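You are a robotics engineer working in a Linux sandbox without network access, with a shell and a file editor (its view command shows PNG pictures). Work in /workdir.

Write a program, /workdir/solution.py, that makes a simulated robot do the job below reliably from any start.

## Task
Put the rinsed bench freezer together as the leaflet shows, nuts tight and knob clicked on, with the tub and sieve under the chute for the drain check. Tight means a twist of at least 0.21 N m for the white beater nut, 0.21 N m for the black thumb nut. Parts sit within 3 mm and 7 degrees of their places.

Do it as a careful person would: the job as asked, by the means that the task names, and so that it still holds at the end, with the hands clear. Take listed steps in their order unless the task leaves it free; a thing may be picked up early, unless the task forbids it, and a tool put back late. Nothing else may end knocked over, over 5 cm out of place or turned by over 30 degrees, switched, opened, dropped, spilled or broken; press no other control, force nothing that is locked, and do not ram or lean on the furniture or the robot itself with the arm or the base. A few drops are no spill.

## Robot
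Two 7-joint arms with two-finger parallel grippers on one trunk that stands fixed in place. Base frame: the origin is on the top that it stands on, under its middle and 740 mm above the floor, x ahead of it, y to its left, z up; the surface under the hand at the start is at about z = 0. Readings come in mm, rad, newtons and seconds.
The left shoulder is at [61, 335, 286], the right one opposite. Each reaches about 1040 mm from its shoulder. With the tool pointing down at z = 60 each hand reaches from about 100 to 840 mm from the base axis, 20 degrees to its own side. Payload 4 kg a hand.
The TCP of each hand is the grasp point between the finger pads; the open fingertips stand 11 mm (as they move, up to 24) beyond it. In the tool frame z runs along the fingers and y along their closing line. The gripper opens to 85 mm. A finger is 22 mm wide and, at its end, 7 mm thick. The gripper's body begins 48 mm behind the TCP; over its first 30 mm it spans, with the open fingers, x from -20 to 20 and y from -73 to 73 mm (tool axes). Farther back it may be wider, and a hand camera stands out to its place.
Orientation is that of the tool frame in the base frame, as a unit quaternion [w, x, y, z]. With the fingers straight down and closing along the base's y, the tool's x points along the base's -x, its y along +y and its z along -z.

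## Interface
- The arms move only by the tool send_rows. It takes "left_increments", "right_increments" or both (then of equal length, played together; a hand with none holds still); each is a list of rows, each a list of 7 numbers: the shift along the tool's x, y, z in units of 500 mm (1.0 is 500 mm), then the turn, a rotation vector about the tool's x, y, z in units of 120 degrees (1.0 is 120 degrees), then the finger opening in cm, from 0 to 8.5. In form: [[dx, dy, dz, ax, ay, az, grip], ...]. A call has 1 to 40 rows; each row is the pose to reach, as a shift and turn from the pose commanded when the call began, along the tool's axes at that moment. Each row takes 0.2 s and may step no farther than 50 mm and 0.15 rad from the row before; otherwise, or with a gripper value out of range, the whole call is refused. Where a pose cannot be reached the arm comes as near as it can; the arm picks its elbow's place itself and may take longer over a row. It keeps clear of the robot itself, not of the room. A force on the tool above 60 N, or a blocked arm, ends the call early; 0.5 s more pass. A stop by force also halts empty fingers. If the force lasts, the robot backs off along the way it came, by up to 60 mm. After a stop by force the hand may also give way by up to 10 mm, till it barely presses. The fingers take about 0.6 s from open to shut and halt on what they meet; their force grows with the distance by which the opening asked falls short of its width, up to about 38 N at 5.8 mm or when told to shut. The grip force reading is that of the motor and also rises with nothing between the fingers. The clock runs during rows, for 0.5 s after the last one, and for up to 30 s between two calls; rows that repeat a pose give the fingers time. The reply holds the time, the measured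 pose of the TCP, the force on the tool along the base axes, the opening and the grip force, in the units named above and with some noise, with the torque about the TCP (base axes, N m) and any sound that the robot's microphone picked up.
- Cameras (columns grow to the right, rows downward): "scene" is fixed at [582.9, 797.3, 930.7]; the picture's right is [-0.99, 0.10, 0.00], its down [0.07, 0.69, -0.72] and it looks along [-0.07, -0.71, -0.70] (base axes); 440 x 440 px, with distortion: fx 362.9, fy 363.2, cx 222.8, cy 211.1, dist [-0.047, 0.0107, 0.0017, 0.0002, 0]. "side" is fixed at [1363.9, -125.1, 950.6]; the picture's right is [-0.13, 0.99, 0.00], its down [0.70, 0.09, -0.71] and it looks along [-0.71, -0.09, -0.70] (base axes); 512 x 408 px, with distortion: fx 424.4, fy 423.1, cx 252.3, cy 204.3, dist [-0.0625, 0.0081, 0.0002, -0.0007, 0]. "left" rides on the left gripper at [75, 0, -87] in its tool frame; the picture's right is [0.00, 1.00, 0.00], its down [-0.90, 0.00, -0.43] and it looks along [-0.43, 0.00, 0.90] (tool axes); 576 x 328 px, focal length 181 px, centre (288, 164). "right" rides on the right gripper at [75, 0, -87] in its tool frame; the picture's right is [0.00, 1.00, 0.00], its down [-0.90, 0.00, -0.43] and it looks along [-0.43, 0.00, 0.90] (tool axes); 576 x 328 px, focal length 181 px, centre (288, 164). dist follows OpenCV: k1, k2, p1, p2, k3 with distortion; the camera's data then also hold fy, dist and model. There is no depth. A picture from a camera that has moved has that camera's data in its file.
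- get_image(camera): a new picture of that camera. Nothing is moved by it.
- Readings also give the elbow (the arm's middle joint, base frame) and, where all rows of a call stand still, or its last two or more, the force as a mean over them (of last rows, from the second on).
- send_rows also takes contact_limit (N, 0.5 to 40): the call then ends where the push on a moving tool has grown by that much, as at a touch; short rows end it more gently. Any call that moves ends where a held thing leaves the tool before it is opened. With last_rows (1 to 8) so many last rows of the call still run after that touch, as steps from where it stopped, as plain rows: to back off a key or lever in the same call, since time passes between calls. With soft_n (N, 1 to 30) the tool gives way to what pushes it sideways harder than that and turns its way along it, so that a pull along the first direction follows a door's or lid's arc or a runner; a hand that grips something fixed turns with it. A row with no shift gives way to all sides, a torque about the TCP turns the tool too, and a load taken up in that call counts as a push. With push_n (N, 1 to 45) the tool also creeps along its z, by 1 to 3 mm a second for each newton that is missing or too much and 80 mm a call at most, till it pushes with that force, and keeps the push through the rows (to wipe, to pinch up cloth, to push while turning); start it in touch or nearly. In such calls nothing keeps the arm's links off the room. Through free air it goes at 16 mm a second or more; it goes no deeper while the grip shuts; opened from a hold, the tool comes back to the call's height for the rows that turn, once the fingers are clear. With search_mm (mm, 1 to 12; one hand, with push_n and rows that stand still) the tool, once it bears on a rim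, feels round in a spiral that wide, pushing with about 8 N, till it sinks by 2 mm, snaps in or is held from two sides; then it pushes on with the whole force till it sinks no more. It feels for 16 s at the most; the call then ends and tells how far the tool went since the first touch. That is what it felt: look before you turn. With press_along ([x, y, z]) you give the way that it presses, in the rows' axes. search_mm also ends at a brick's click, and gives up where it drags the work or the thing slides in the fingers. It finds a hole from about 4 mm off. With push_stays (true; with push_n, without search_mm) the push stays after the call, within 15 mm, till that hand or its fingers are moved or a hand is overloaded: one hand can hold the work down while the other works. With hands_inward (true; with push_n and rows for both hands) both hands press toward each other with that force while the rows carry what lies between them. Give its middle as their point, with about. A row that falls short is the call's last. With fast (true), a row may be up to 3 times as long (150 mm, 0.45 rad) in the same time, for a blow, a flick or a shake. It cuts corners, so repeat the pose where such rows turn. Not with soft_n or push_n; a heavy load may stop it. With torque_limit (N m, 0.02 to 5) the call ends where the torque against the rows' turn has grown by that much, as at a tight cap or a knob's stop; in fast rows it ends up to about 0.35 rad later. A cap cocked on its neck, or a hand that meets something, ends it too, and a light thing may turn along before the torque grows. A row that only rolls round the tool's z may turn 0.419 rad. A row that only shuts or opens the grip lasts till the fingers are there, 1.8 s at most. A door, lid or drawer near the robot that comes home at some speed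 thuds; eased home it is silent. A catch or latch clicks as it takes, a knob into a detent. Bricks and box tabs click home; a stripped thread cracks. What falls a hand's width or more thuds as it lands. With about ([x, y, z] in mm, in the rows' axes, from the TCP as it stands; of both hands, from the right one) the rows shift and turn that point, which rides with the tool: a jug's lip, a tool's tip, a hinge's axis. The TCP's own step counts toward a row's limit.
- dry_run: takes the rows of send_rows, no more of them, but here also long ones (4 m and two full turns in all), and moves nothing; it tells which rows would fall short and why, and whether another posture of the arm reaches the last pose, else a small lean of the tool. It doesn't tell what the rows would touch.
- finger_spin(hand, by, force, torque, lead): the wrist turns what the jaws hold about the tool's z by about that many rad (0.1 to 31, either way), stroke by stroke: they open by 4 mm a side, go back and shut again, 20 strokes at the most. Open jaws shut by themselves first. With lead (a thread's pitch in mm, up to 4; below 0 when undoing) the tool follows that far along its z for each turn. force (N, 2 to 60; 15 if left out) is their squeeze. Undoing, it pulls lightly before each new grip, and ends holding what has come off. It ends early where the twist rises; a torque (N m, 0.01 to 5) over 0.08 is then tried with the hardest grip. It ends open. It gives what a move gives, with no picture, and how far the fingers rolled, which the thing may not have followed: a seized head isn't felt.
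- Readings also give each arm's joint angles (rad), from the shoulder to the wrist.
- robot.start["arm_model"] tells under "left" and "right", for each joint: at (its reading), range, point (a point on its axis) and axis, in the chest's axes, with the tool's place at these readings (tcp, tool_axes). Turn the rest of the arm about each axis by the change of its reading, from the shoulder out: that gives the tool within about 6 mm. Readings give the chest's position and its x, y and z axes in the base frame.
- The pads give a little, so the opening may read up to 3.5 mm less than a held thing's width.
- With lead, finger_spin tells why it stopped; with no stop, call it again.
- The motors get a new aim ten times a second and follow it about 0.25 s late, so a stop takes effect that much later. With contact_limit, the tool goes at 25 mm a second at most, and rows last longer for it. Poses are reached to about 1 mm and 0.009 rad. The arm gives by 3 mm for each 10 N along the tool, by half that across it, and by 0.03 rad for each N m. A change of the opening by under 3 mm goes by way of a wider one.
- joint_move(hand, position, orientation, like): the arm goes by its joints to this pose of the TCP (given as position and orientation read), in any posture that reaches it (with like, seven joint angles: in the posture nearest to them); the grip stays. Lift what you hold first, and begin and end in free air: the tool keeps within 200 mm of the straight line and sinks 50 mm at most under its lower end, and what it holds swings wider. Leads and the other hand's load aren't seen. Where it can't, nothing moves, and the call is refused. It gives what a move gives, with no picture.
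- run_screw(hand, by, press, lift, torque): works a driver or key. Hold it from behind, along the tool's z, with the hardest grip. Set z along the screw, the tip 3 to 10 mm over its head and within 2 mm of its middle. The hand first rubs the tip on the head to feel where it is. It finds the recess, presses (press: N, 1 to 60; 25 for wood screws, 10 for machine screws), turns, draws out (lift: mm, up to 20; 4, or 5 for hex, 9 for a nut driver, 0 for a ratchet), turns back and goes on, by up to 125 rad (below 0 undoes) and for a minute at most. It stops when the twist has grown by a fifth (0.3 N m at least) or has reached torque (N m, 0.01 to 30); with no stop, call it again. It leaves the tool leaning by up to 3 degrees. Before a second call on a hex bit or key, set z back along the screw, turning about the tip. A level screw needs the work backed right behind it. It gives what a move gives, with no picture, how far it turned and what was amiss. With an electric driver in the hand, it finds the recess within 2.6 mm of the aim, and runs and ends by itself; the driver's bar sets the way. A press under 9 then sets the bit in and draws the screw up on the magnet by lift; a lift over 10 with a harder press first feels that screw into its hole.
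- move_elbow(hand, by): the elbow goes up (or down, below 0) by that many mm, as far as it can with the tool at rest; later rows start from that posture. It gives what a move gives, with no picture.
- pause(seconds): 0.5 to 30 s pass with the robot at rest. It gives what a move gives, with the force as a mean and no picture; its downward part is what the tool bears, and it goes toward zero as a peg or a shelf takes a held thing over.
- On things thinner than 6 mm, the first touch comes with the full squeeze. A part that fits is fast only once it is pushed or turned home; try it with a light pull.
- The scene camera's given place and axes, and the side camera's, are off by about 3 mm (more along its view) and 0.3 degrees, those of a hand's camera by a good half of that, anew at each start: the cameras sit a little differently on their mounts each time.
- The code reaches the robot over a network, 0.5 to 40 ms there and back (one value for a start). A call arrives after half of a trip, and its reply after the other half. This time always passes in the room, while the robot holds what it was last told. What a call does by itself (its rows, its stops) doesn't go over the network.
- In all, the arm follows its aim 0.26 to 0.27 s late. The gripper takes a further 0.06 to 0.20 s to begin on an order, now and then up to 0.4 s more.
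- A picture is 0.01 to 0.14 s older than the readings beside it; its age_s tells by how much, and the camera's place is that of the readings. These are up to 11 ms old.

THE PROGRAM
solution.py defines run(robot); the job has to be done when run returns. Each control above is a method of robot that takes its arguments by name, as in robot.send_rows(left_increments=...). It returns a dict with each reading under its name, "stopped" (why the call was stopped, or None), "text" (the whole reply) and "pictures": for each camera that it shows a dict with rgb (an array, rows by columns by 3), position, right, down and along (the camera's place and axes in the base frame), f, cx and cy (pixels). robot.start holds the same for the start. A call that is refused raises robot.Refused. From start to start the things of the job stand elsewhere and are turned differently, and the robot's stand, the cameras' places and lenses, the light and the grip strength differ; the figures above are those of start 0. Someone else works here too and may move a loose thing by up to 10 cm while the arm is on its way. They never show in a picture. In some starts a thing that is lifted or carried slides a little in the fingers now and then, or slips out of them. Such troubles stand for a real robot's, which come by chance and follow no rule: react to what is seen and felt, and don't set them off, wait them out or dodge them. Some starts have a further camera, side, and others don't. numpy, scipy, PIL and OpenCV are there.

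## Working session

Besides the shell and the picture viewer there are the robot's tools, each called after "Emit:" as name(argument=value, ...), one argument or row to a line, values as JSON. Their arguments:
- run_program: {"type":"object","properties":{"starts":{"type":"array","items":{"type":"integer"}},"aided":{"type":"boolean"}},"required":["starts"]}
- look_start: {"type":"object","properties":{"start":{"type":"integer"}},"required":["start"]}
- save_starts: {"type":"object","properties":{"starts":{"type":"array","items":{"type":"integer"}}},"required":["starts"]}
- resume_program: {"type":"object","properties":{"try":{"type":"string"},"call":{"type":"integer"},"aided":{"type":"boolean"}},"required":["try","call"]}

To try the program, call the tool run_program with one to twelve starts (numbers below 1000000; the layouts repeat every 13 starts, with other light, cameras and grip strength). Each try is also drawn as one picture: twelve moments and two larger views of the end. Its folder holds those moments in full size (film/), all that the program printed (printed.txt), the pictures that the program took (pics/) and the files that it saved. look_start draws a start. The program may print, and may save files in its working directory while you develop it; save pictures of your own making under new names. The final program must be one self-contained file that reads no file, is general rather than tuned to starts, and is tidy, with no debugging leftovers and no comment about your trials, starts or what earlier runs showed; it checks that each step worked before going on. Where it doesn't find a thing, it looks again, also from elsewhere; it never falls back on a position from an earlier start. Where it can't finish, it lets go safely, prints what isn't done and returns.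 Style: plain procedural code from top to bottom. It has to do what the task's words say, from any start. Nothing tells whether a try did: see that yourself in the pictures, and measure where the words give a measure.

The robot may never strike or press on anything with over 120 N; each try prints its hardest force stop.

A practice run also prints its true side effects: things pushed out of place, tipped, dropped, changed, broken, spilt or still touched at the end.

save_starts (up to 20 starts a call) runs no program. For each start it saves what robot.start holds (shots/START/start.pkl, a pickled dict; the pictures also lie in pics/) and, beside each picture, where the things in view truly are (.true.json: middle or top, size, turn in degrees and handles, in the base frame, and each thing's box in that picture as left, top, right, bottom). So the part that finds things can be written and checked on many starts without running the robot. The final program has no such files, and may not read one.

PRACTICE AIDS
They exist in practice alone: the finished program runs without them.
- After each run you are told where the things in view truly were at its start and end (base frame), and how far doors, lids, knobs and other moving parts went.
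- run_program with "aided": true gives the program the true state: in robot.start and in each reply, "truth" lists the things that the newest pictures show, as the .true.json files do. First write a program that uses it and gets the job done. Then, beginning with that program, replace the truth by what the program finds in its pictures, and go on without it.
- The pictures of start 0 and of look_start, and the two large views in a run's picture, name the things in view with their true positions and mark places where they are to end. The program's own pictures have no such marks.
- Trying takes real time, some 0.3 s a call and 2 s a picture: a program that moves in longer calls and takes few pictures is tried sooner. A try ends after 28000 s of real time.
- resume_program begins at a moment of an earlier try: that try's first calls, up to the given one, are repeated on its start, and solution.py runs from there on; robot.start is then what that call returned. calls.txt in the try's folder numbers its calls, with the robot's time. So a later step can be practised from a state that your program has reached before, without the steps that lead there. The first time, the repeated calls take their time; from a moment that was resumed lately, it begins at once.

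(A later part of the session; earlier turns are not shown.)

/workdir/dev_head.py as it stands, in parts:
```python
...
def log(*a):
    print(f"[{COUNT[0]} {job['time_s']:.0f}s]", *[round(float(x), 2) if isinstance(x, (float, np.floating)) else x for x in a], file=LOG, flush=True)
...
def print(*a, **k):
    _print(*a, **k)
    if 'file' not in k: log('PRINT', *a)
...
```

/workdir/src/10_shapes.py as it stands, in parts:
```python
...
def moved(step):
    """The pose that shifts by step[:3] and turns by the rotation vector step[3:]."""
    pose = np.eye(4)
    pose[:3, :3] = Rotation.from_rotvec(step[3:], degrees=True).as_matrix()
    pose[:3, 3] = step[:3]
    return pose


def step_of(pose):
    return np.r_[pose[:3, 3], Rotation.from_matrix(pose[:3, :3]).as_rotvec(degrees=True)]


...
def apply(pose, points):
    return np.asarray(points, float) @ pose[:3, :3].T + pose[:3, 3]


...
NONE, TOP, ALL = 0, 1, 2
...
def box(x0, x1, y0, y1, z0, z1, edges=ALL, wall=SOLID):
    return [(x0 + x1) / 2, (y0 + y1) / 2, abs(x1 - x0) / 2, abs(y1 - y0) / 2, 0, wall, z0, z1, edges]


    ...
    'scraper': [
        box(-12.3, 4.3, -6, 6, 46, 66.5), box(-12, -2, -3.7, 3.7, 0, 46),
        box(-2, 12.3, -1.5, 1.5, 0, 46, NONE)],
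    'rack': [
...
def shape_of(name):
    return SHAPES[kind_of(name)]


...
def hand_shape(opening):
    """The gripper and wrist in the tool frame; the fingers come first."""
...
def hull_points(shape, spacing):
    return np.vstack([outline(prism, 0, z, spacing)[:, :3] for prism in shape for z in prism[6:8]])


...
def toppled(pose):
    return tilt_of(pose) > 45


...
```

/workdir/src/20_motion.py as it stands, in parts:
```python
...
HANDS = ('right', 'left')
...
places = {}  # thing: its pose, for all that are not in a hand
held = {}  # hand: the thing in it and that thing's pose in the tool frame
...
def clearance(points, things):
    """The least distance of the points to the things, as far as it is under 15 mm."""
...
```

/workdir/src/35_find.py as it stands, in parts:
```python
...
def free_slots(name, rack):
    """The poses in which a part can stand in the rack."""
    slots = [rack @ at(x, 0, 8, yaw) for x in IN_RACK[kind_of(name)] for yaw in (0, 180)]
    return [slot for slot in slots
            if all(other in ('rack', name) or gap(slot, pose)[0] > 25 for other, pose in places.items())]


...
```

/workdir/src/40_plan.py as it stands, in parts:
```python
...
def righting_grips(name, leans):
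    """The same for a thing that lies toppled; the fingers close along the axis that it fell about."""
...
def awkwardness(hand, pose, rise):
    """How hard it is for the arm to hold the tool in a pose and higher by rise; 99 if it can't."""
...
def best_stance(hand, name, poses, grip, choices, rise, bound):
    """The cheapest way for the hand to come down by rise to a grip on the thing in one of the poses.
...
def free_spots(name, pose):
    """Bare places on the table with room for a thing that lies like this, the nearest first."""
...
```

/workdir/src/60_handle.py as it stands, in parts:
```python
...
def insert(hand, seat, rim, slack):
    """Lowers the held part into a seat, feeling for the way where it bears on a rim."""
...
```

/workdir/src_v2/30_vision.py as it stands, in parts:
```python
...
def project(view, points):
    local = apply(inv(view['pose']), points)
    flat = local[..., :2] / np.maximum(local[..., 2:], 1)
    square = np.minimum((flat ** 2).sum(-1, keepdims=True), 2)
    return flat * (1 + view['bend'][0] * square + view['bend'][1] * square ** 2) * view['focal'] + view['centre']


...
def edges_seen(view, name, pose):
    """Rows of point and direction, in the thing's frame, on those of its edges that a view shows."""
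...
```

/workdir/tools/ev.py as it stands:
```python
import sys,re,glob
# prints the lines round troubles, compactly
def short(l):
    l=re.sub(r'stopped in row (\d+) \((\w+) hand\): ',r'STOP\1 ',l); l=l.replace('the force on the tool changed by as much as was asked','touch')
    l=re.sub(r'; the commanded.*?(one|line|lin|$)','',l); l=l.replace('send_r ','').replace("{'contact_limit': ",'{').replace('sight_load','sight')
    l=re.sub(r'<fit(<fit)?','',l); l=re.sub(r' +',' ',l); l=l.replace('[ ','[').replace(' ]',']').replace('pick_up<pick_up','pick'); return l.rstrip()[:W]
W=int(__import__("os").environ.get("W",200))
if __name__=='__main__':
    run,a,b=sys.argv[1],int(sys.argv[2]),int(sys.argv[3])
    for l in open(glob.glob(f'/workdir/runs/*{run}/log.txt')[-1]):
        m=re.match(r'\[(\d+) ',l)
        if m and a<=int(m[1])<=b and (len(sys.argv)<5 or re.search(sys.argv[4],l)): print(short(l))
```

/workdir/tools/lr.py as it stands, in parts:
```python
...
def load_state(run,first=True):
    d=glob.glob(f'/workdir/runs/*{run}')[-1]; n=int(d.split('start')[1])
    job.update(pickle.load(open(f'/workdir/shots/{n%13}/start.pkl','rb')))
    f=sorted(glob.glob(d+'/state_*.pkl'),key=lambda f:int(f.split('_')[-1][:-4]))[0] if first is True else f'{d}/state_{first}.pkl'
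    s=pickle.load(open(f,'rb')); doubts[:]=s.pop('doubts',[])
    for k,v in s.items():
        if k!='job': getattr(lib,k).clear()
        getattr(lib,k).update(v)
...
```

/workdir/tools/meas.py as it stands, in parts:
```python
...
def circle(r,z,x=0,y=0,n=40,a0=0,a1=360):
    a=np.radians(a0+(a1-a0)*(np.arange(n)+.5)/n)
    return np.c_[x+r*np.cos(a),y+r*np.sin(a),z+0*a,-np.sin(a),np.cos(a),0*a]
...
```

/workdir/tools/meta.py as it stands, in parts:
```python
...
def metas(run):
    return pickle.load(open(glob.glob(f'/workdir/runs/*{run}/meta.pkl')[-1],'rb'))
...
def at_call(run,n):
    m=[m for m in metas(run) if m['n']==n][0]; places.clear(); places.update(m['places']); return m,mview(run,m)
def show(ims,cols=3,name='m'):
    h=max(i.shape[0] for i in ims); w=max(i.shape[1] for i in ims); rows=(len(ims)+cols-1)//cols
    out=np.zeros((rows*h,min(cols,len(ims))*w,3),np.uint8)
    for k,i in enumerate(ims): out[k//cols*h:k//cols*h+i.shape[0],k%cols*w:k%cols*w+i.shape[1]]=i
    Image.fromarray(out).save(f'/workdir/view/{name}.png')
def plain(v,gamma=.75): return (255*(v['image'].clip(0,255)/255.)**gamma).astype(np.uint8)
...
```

```bash
cd /workdir && cat tools/meta.py | head -60; W=230 python3 tools/ev.py 026_start39 171 235 | grep -v "travel\|pause" | cut -c1-260 | head -50
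```

```text
import sys; sys.path.insert(0,'/workdir/tools')
from lib import *
from PIL import Image
def metas(run):
    return pickle.load(open(glob.glob(f'/workdir/runs/*{run}/meta.pkl')[-1],'rb'))
PICS={}
def mview(run,m):
    d=glob.glob(f'/workdir/runs/*{run}')[-1]
    if d not in PICS: PICS[d]=[(f,json.load(open(f))) for f in glob.glob(d+'/pics/*.json') if 'true' not in f]
    eye=m['view']['pose'][:3,3]
    c=[(norm(np.array(j['position'])-eye)+norm(np.array(j['right'])-m['view']['pose'][:3,0])*100,f) for f,j in PICS[d] if f.endswith(m['hand']+'.json')]
    if 'pic' in m: f=m['pic']
    else:
        order=sorted((f for f,j in PICS[d] if '000_' not in f),key=lambda f:int(os.path.basename(f).split('_')[0])); f=order[[x['n'] for x in metas(run) if x['hand'] in HANDS].index(m['n'])]
    rgb=np.array(Image.open(f[:-5]+'.png').convert('RGB'))
    v={k:x for k,x in m['view'].items() if k!='colours'}
    v['image']=cv2.GaussianBlur(np.float32(rgb),(0,0),0.5); v['free']=np.ones(rgb.shape[:2],np.uint8)
    for prism in hand_shape(m['width'])[:10]:
        corners = project(v, apply(m['tool'], hull_points([prism], 100)))
        cv2.fillConvexPoly(v['free'], cv2.convexHull(corners.clip(-3000, 3000).round().astype(np.int32)), 0)
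    v['free'] = cv2.erode(v['free'], np.ones((5, 5), np.uint8), borderValue=0)
    return v
def at_call(run,n):
    m=[m for m in metas(run) if m['n']==n][0]; places.clear(); places.update(m['places']); return m,mview(run,m)
def show(ims,cols=3,name='m'):
    h=max(i.shape[0] for i in ims); w=max(i.shape[1] for i in ims); rows=(len(ims)+cols-1)//cols
    out=np.zeros((rows*h,min(cols,len(ims))*w,3),np.uint8)
    for k,i in enumerate(ims): out[k//cols*h:k//cols*h+i.shape[0],k%cols*w:k%cols*w+i.shape[1]]=i
    Image.fromarray(out).save(f'/workdir/view/{name}.png')
def plain(v,gamma=.75): return (255*(v['image'].clip(0,255)/255.)**gamma).astype(np.uint8)
def true_pose(m,name,near):
    T=[t for t in m['truth'] or [] if NAMES.get(t['name'])==kind_of(name)]
    if not T: return None
    return min(T,key=lambda t:norm(np.array(t['centre'])-near[:3,3]))
[171 287s] . arrive<carry<insert r {6} [835.9 -266.5 115.6] w 12.3 F [-0.8 0.4 0.] load [248.6 -382.5 42.1] t0
[171 287s] DROP scraper 1 row 3 of 35 [790.8 -308.3 22.] in freezer [186.8 -376.5 22.]
[172 288s] . carry<insert<install r [756.3 -305.8 88.4] w 26.8 F [0.2 0.7 0.6] load [164.7 -354.6 14.9] t0
[173 289s] . set_fingers<carry<insert r [756.4 -305.7 88.1] w 0.0 F [-0.1 -0.2 -0.2] load [164.1 -354.1 14.6] t1
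[173 289s] STATE 173 drop scraper 1
[173 289s] PRINT Trying again: the scraper 1 has slipped out of the fingers
[174 290s] . set_fingers<recover r [756.4 -306.1 87.7] w 20.0 F [-0.5 0.2 0.6]
[175 292s] . recover r {10} [756.7 -307. 117.8] w 20.0 F [-0.3 -0.6 0.6]
[184 300s] FOUND scraper 1 [769.3 -386.8 3.7 -83.8 27.6 -29.1] TRUE-est [-0.1 0.1 -0.4] tilt 87 yaw 0
[184 300s] TRUTH scraper 1 [([789.0, -360.0, 5.0], 87, 144.0), ([793.0, -236.0, 41.0], 0, 143.0)]
[184 300s] STOCK [('scraper 1', [769, -387, -36, 87]), ('rack', [743, -198, 143, 0]), ('scraper 2', [793, -236, 143, 0]), ('lid', [717, -471, 46, 0]), ('gate', [743, -198, -37, 0])]
[184 300s] PICK scraper 1 right lean 107 rolls -119 49 open 38.6 25.6 [769.3 -386.8 3.7] -> [729.5 -306.3 3.7]
[186 316s] . arrive<look_closely<locate r {6} [817.1 -316.4 83.3] w 38.7 F [-0.8 1.1 -0.4]
[188 318s] FIT scraper 1 settle<locate<pick_up [-2.7 -3.1 -0. 0. 0. -3.1] 0.36 TRUE-est [2.6 3.3 -0.4] tilt 87 yaw 4
[190 324s] . arrive<pick r {6} [798.7 -341.7 29.] w 38.7 F [0. -0.5 -0.1]
[191 325s] . set_fingers<pick r [797. -341.8 26.5] w 0.0 F [0.5 -0.5 -0.3] STOP1 the held thing left the tool
[191 325s] PRINT Trying again: the fingers did not shut on the scraper 1 as they should
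[192 327s] . set_fingers<recover r [797.4 -341.7 27.5] w 24.7 F [-0.1 0.2 1.3]
[193 328s] . recover r {10} [797.5 -340.9 58.5] w 24.7 F [-1. -0.3 0.8]
[202 338s] FOUND scraper 1 [758.3 -375.1 3.7 -86.7 8.9 -9.3] TRUE-est [0.9 0.5 -0.4] tilt 87 yaw -0
[202 338s] TRUTH scraper 1 [([766.0, -342.0, 5.0], 87, 168.0), ([793.0, -236.0, 41.0], 0, 143.0)]
[202 338s] STOCK [('scraper 1', [758, -375, -12, 87]), ('rack', [743, -199, 143, 0]), ('scraper 2', [793, -236, 143, 0]), ('lid', [717, -471, 46, 0]), ('gate', [743, -198, -37, 0])]
[202 338s] PICK scraper 1 right lean 87 rolls 77 -99 open 38.6 25.6 [758.3 -375.1 3.7] -> [767.6 -310.4 3.7]
[204 351s] . arrive<look_closely<locate r {6} [748.2 -416.5 61.9] w 38.5 F [-0.8 -0.1 0.4]
[206 352s] FIT scraper 1 settle<locate<pick_up [-0.1 -1.2 -0. 0. 0. -2.9] 0.31 TRUE-est [1.1 1.8 -0.4] tilt 87 yaw 3
[206 352s] PRINT Trying again: the scraper 1 is not where it was
[207 353s] . set_fingers<recover r [748.1 -416.3 61.8] w 46.8 F [0.6 0.2 0.4]
[208 354s] . recover r {10} [747.9 -416.5 90.3] w 46.8 F [-0.2 0.1 0.8]
[217 364s] FOUND scraper 1 [758.3 -374.8 3.7 -86.7 8.8 -9.3] TRUE-est [1. 0.3 -0.4] tilt 87 yaw -0
[217 364s] TRUTH scraper 1 [([766.0, -342.0, 5.0], 87, 168.0), ([793.0, -236.0, 41.0], 0, 143.0)]
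[217 364s] STOCK [('scraper 1', [758, -375, -12, 87]), ('rack', [742, -199, 143, 0]), ('scraper 2', [793, -236, 143, 0]), ('lid', [717, -471, 46, 0]), ('gate', [743, -198, -37, 0])]
[217 364s] PICK scraper 1 right lean 87 rolls 78 -99 open 38.6 25.6 [758.3 -374.8 3.7] -> [767.6 -310.4 3.7]
[219 376s] . arrive<look_closely<locate r {6} [747. -416.6 61.1] w 38.6 F [0.3 -0.3 -0.5]
[221 378s] FIT scraper 1 settle<locate<pick_up [0. -1.7 -0. 0. 0. -2.6] 0.32 TRUE-est [0.9 2.1 -0.4] tilt 87 yaw 2
[221 378s] PRINT Trying again: the scraper 1 is not where it was
[222 378s] . set_fingers<recover r [747. -416.6 61.] w 46.9 F [0.4 0.1 -0.7]
[223 380s] . recover r {10} [747.1 -415.9 91.1] w 46.9 F [0.3 -1. -0.3]
[232 389s] FOUND scraper 1 [758.2 -374.8 3.7 -86.7 9.2 -9.6] TRUE-est [0.8 0.4 -0.4] tilt 87 yaw 0
[232 389s] TRUTH scraper 1 [([766.0, -342.0, 5.0], 87, 168.0), ([793.0, -236.0, 41.0], 0, 143.0)]
[232 389s] STOCK [('scraper 1', [758, -375, -12, 87]), ('rack', [743, -199, 143, 0]), ('scraper 2', [793, -236, 143, 0]), ('lid', [717, -471, 46, 0]), ('gate', [743, -198, -37, 0])]
[232 389s] PICK scraper 1 right lean 87 rolls 77 -99 open 38.6 25.6 [758.2 -374.8 3.7] -> [767.8 -310.5 3.7]
[234 401s] . arrive<look_closely<locate r {6} [748. -415.8 61.4] w 38.8 F [0. 0.1 1.]
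```

```bash
cd /workdir && for r in 026_start35 026_start36 026_start34 026_start37 026_start42 026_start33; do grep -h "FOUND gate\|TRUTH gate\|FOUND scraper\|TRUTH scraper" runs/$r/log.txt | head -4 | cut -c1-220; echo; done; ls -la --time-style=full-iso runs/026*/log.txt | awk '{print $7,$9}'; grep -h "PRINT" runs/026_start41/log.txt | head -8; grep -c . runs/026_start41/log.txt
```

```text
[525 872s] FOUND gate [ 508.7 -431.5    3.    71.3  -61.4  -64. ] TRUE-est [-0.2  0.9 -0. ] tilt 88 yaw -0
[525 872s] TRUTH gate [([459.0, -438.0, 5.0], 88, 98.0)]

[479 838s] FOUND gate [ 520.9 -499.7    3.    57.4  -81.5  -84.9] TRUE-est [ 0.1 -0.1 -0. ] tilt 88 yaw -0
[479 838s] TRUTH gate [([474.0, -483.0, 5.0], 88, 70.0)]

[172 309s] FOUND scraper 1 [ 260.4 -375.6    3.7   73.6   55.5   58.5] TRUE-est [-0.4  0.7 -0.4] tilt 87 yaw -1
[172 309s] TRUTH scraper 1 [([575.0, -642.0, 41.0], 0, 90.0), ([292.0, -384.0, 5.0], 87, -107.0)]
[1066 2838s] FOUND gate None 
[1066 2838s] TRUTH gate [([522.0, -459.0, 50.0], 0, 91.0)]

[2265 6675s] FOUND gate None 
[2265 6675s] TRUTH gate [([494.0, -570.0, 50.0], 0, 71.0)]
[2296 6719s] FOUND gate [ 667.2 -656.9    3.    87.7   -0.4   -0.5] TRUE-est [-172.7  136.9   45. ] tilt 0 yaw 72
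[2296 6719s] TRUTH gate [([494.0, -570.0, 50.0], 0, 71.0)]

[269 455s] FOUND scraper 1 [ 321.  -463.2    3.7  -48.    90.8  -95.6] TRUE-est [-0.5  1.8 -0.4] tilt 87 yaw -3
[269 455s] TRUTH scraper 1 [([348.0, -480.0, 5.0], 87, -127.0), ([575.0, -627.0, 41.0], 0, 84.0)]
[287 480s] FOUND scraper 1 [ 377.3 -496.8    3.7   46.6  -92.2  -97.2] TRUE-est [ 0.4  1.  -0.4] tilt 87 yaw -2
[287 480s] TRUTH scraper 1 [([351.0, -476.0, 5.0], 87, -128.0), ([575.0, -627.0, 41.0], 0, 84.0)]

[208 359s] FOUND scraper 2 None 
[208 359s] TRUTH scraper 2 [([444.0, -482.0, 33.0], 0, 83.0), ([354.0, -298.0, 135.0], 0, -90.0)]
[239 405s] FOUND scraper 2 None 
[239 405s] TRUTH scraper 2 [([444.0, -482.0, 33.0], 0, 83.0), ([354.0, -298.0, 135.0], 0, -90.0)]

04:23:53.017418794 runs/026_start33/log.txt
05:09:56.320263981 runs/026_start34/log.txt
04:17:53.491918631 runs/026_start35/log.txt
04:17:03.064038363 runs/026_start36/log.txt
07:33:46.393532956 runs/026_start37/log.txt
04:17:20.420181267 runs/026_start38/log.txt
04:27:38.851644323 runs/026_start39/log.txt
04:18:22.361452431 runs/026_start40/log.txt
04:34:09.707260115 runs/026_start41/log.txt
04:23:17.773407475 runs/026_start42/log.txt
04:18:02.507121180 runs/026_start43/log.txt
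04:17:16.358078251 runs/026_start44/log.txt
[75 153s] PRINT Trying again: the gasket has slipped out of the fingers
[149 278s] PRINT STUCK the gasket is not to be seen
[204 443s] PRINT Trying again: the seal does not go in
[206 445s] PRINT Also: the seal met something on its way up
[262 533s] PRINT Trying again: the beater met something on its way down
[294 588s] PRINT Trying again: the beater met something on its way down
[327 643s] PRINT Trying again: the beater met something on its way down
[409 784s] PRINT Trying again: the scraper 2 has slipped out of the fingers
883
```

```bash
cd /workdir && cat tools/lib.py | head -40; cat > /tmp/v1.py <<'E'
import sys; sys.path.insert(0,'/workdir/tools')
from meta import *
ims=[]
def crop(v,name,P,half=55,s=5):
    c=project(v,apply(P,[0,0,shape_of(name)[:,7].max()/2])); im=plain(v)
    M=np.array([[s,0,-s*(c[0]-half)],[0,s,-s*(c[1]-half)]]); big=cv2.warpAffine(im,M,(2*half*s,2*half*s),flags=cv2.INTER_CUBIC); raw=big.copy()
    for q in project(v,apply(P,edges_seen(v,name,P)[:,:3])): cv2.circle(big,tuple((M@np.r_[q,1]).round().astype(int).tolist()),1,(255,0,0),-1)
    return raw,big
for run,ns in (('026_start39',(188,206)),('026_start42',None)):
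    ms=[m for m in metas(run) if 'locate' in m['who'] and m['name']=='scraper 1' and toppled(m['places'].get('scraper 1',np.eye(4)))]
    for m in ms[:2]:
        m,v=at_call(run,m['n']); ims+=crop(v,'scraper 1',places['scraper 1'],half=60,s=3)
show(ims,4)
E
python3 /tmp/v1.py
```

```text
import sys,time,pickle,glob,json,os
sys.path.insert(0,'/workdir/tools')
for _f in sorted(glob.glob('/workdir/src/[0-8]*.py')): exec(compile(open(_f).read(),_f,'exec'))
np.set_printoptions(suppress=True,precision=2,linewidth=160)
from geo import grid
def overlay(view,name,pose,size=360,r=None,gamma=.75):
    E=edges_seen(view,name,pose);c=project(view,apply(pose,hull_points(shape_of(name),20)))
    mid=(c.max(0)+c.min(0))/2;r=r or (c.max(0)-c.min(0)).max()/2+8
    s=size/(2*r);A=np.array([[s,0,size/2-s*mid[0]],[0,s,size/2-s*mid[1]]])
    im=cv2.warpAffine(view['image'],A,(size,size),flags=cv2.INTER_CUBIC).clip(0,255);im=(255*(im/255.)**gamma).astype(np.uint8)
    for p in project(view,apply(pose,E[:,:3]))@A[:,:2].T+A[:,2]:
        if np.abs(p).max()<1e4: cv2.circle(im,(int(p[0]*16),int(p[1]*16)),16,(255,0,255),-1,cv2.LINE_AA,4)
    return im
PAL={'green':(0,110,0),'blue':(0,0,255),'red':(255,0,0),'orange':(255,140,0),'yellow':(255,255,0),'black':(110,0,110),'steel':(120,120,120),'white':(135,135,135)}
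def classes(v):
    return (sum(m[...,None]*np.array(PAL[k]) for k,m in colours_of(v).items()).clip(0,255)*(0.3+0.7*v['free'][...,None])).astype(np.uint8)
def loads(n, run='009'):
    S=pickle.load(open(f'/workdir/runs/{run}_start{n}/survey.pkl','rb'))
    for v in S['table']+S['close']: v['image']=v['image'].astype(np.float32); v.pop('colours',None)
    return S
def mosaic(views,z,corner,shape,size):
    rows, columns = np.mgrid[:shape[0], :shape[1]]
    points = np.dstack([corner[0] + size * rows, corner[1] + size * columns, z + 0 * rows])
    best=np.zeros(shape); out=np.zeros(shape+(3,),np.float32)
    for v in views:
        eye=v['pose'][:3,3]; px=project(v,points); w=sample(v['free'],px,cv2.INTER_NEAREST)*(eye[2]-z)/norm(points-eye,axis=2)
        out[w>best]=sample(v['image'],px,cv2.INTER_CUBIC)[w>best]; best=np.maximum(best,w)
    return (255*(out.clip(0,255)/255)**.8).astype(np.uint8)
NAMES = {'shaft seal': 'seal', 'lid gasket': 'gasket', 'small beater': 'beater', 'barrel lid': 'lid', 'feed hopper': 'hopper', 'finger guard': 'guard', 'hopper cover': 'cover', 'outlet gate': 'gate', 'drip pan': 'pan', 'drain tub': 'tub', 'small sieve': 'sieve', 'outlet chute': 'chute', 'white beater nut': 'white nut', 'black thumb nut': 'black nut', 'scraper': 'scraper', 'red knob': 'knob'}
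def truth_of(n):
    out={}; seen=set()
    for f in [f for m in range(n%13,33,13) for f in glob.glob(f'/workdir/shots/{m}/pics/*.true.json') if m==n]:
        for t in json.load(open(f))['things']:
            key=(t['name'],tuple(t['centre']))
            k=NAMES.get(t['name'])
            if key in seen: continue
            seen.add(key)
            if k is None: continue
            P = at(*t['centre'][:2], 8 if k in ('scraper', 'gate') else 0, t['yaw'])
            if k == 'sieve': P = P @ at(-34.5)
```

View /workdir/view/m.png

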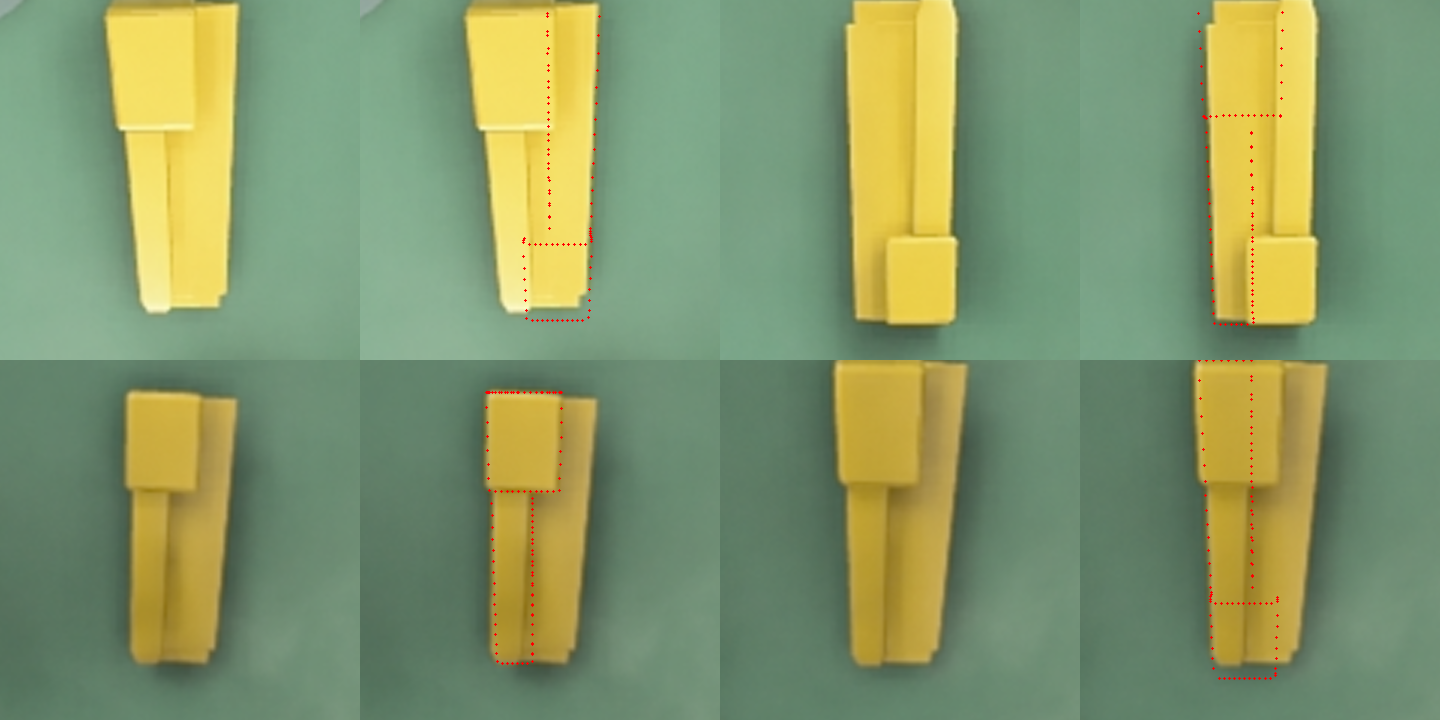

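```bash
cd /workdir && cp -r src src_v3 && python3 - <<'E'
s=open('src/10_shapes.py').read()
s=s.replace("""        box(-12.3, 4.3, -6, 6, 46, 66.5), box(-12, -2, -3.7, 3.7, 0, 46),
        box(-2, 12.3, -1.5, 1.5, 0, 46, NONE)],""","""        box(-12.3, 4.3, -6, 6, 46, 66.5), box(-11.5, -3, -3.7, 3.7, 0, 46), box(-3.5, 12.3, -1, 1, 2, 65.5)],""")
open('src/10_shapes.py','w').write(s)
E
cat > /tmp/d1.py <<'E'
import sys; sys.path.insert(0,'/workdir/tools')
from lr import *
for run,n,name in (('026_start35',525,'gate'),('026_start36',479,'gate'),('026_start34',172,'scraper 1')):
    st=[int(f.split('_')[-1][:-4]) for f in glob.glob(f'/workdir/runs/{run}/state_*.pkl')]; load_state(run,max(s for s in st if s<=n)); held.clear()
    l=[l for l in open(f'/workdir/runs/{run}/log.txt') if l.startswith(f'[{n} ') and 'FOUND' in l][0]
    P=moved(np.array(l.split('[')[2].split(']')[0].split(),float)); places[name]=P
    print(run,name,'rack',step_of(places['rack']),'head dir',P[:3,2])
    for c,a,g in righting_grips(name,(-20,0,20)):
        print('  aside',[(h[0],round(awkwardness(h,P@g,35),1),round(best_stance(h,name,[P],g,(a+22,a+11),35,50)[0],1)) for h in HANDS],round(clearance(apply(P@g,hull_points(hand_shape(a+11),7)),{name:P}),1), round(apply(P@g,hull_points(hand_shape(a+11),7))[:,2].min(),2))
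    for c,a,g in righting_grips(name,(-42,42)):
        print('  right',[(h[0],round(awkwardness(h,P@g,35),1),round(best_stance(h,name,[P],g,(a+22,a+11),35,50)[0],1)) for h in HANDS],'end',[(round(awkwardness('right',s@g,35),1),round(best_stance('right',name,[s],g,(a+9,a+6),35,50)[0],1)) for s in free_slots(name,places['rack'])])
    print('  spots',[s[:2].round().tolist() for s in islice(free_spots(name,P),6)], len(list(free_spots(name,P))))
E
python3 /tmp/d1.py | sed 's/np.float64//g'
```

```text
026_start35 gate rack [ 561.83 -583.49   -0.     -0.      0.     84.13] head dir [-0.99 -0.15  0.04]
  aside [('r', (0.0), (0.5)), ('l', 99.0, 50)] 5.5 2.68
  aside [('r', 99.0, 50), ('l', 99.0, 50)] 5.5 2.68
  aside [('r', 99.0, 50), ('l', 99.0, 50)] 5.5 2.68
  aside [('r', 99.0, 50), ('l', 99.0, 50)] 5.5 2.68
  aside [('r', (0.0), (0.1)), ('l', 99.0, 50)] 5.5 2.78
  aside [('r', (3.2), (3.3)), ('l', 99.0, 50)] 5.5 2.78
  right [('r', (0.0), (0.5)), ('l', 99.0, 50)] end [(99.0, 50), (99.0, 50)]
  right [('r', 99.0, 50), ('l', 99.0, 50)] end [(99.0, 50), (99.0, 50)]
  right [('r', 99.0, 50), ('l', 99.0, 50)] end [(99.0, 50), (99.0, 50)]
  right [('r', 99.0, 50), ('l', 99.0, 50)] end [(99.0, 50), (99.0, 50)]
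  spots [[465.0, -471.0], [535.0, -441.0], [395.0, -481.0], [455.0, -541.0], [385.0, -551.0], [325.0, -471.0]] 39
026_start36 gate rack [ 584.03 -503.85    0.     -0.     -0.     89.02] head dir [-0.94  0.34  0.04]
  aside [('r', (0.0), (0.0)), ('l', 99.0, 50)] 5.5 2.71
  aside [('r', 99.0, 50), ('l', 99.0, 50)] 5.5 2.71
  aside [('r', 99.0, 50), ('l', 99.0, 50)] 5.5 2.71
  aside [('r', 99.0, 50), ('l', 99.0, 50)] 5.5 2.71
  aside [('r', (0.0), (0.0)), ('l', 99.0, 50)] 5.5 2.82
  aside [('r', 99.0, 50), ('l', 99.0, 50)] 5.5 2.82
  right [('r', (0.0), 50), ('l', 99.0, 50)] end [(99.0, 50), (99.0, 50)]
  right [('r', 99.0, 50), ('l', 99.0, 50)] end [(99.0, 50), (99.0, 50)]
  right [('r', 99.0, 50), ('l', 99.0, 50)] end [(99.0, 50), (99.0, 50)]
  right [('r', 99.0, 50), ('l', 99.0, 50)] end [(99.0, 50), (99.0, 50)]
  spots [[475.0, -489.0], [405.0, -479.0], [465.0, -559.0], [395.0, -549.0], [335.0, -489.0], [425.0, -619.0]] 33
026_start34 scraper 1 rack [ 576.91 -525.86    0.     -0.      0.     89.7 ] head dir [ 0.96 -0.27  0.05]
  aside [('r', 99.0, 50), ('l', (3.7), 50)] 1.1 1.54
  aside [('r', 99.0, 50), ('l', 99.0, 50)] -0.2 1.54
  aside [('r', (0.0), 50), ('l', 99.0, 50)] -0.2 1.54
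  aside [('r', 99.0, 50), ('l', (2.8), 50)] 1.1 1.54
  aside [('r', 99.0, 50), ('l', 99.0, 50)] -0.2 -340.65
  aside [('r', 99.0, 50), ('l', 99.0, 50)] 1.1 -355.4
  aside [('r', 99.0, 50), ('l', 99.0, 50)] 1.1 -355.4
  aside [('r', 99.0, 50), ('l', 99.0, 50)] -0.2 -340.65
  aside [('r', 99.0, 50), ('l', 99.0, 50)] 3.5 1.56
  aside [('r', (0.6), 50), ('l', 99.0, 50)] 3.5 1.56
  aside [('r', 99.0, 50), ('l', 99.0, 50)] 3.5 -355.09
  aside [('r', 99.0, 50), ('l', 99.0, 50)] 3.5 -355.09
  right [('r', 99.0, 50), ('l', 99.0, 50)] end [(99.0, 50), (99.0, 50)]
  right [('r', 99.0, 50), ('l', 99.0, 50)] end [(99.0, 50), (99.0, 50)]
  right [('r', (0.0), 50), ('l', 99.0, 50)] end [(99.0, 50), (99.0, 50)]
  right [('r', 99.0, 50), ('l', 99.0, 50)] end [(99.0, 50), (99.0, 50)]
  right [('r', 99.0, 50), ('l', 99.0, 50)] end [(99.0, 50), (99.0, 50)]
  right [('r', 99.0, 50), ('l', 99.0, 50)] end [(99.0, 50), (99.0, 50)]
  right [('r', 99.0, 50), ('l', 99.0, 50)] end [(99.0, 50), (99.0, 50)]
  right [('r', 99.0, 50), ('l', 99.0, 50)] end [(99.0, 50), (99.0, 50)]
  spots [[296.0, -450.0], [366.0, -460.0], [306.0, -520.0], [436.0, -450.0], [376.0, -530.0], [446.0, -520.0]] 35
```

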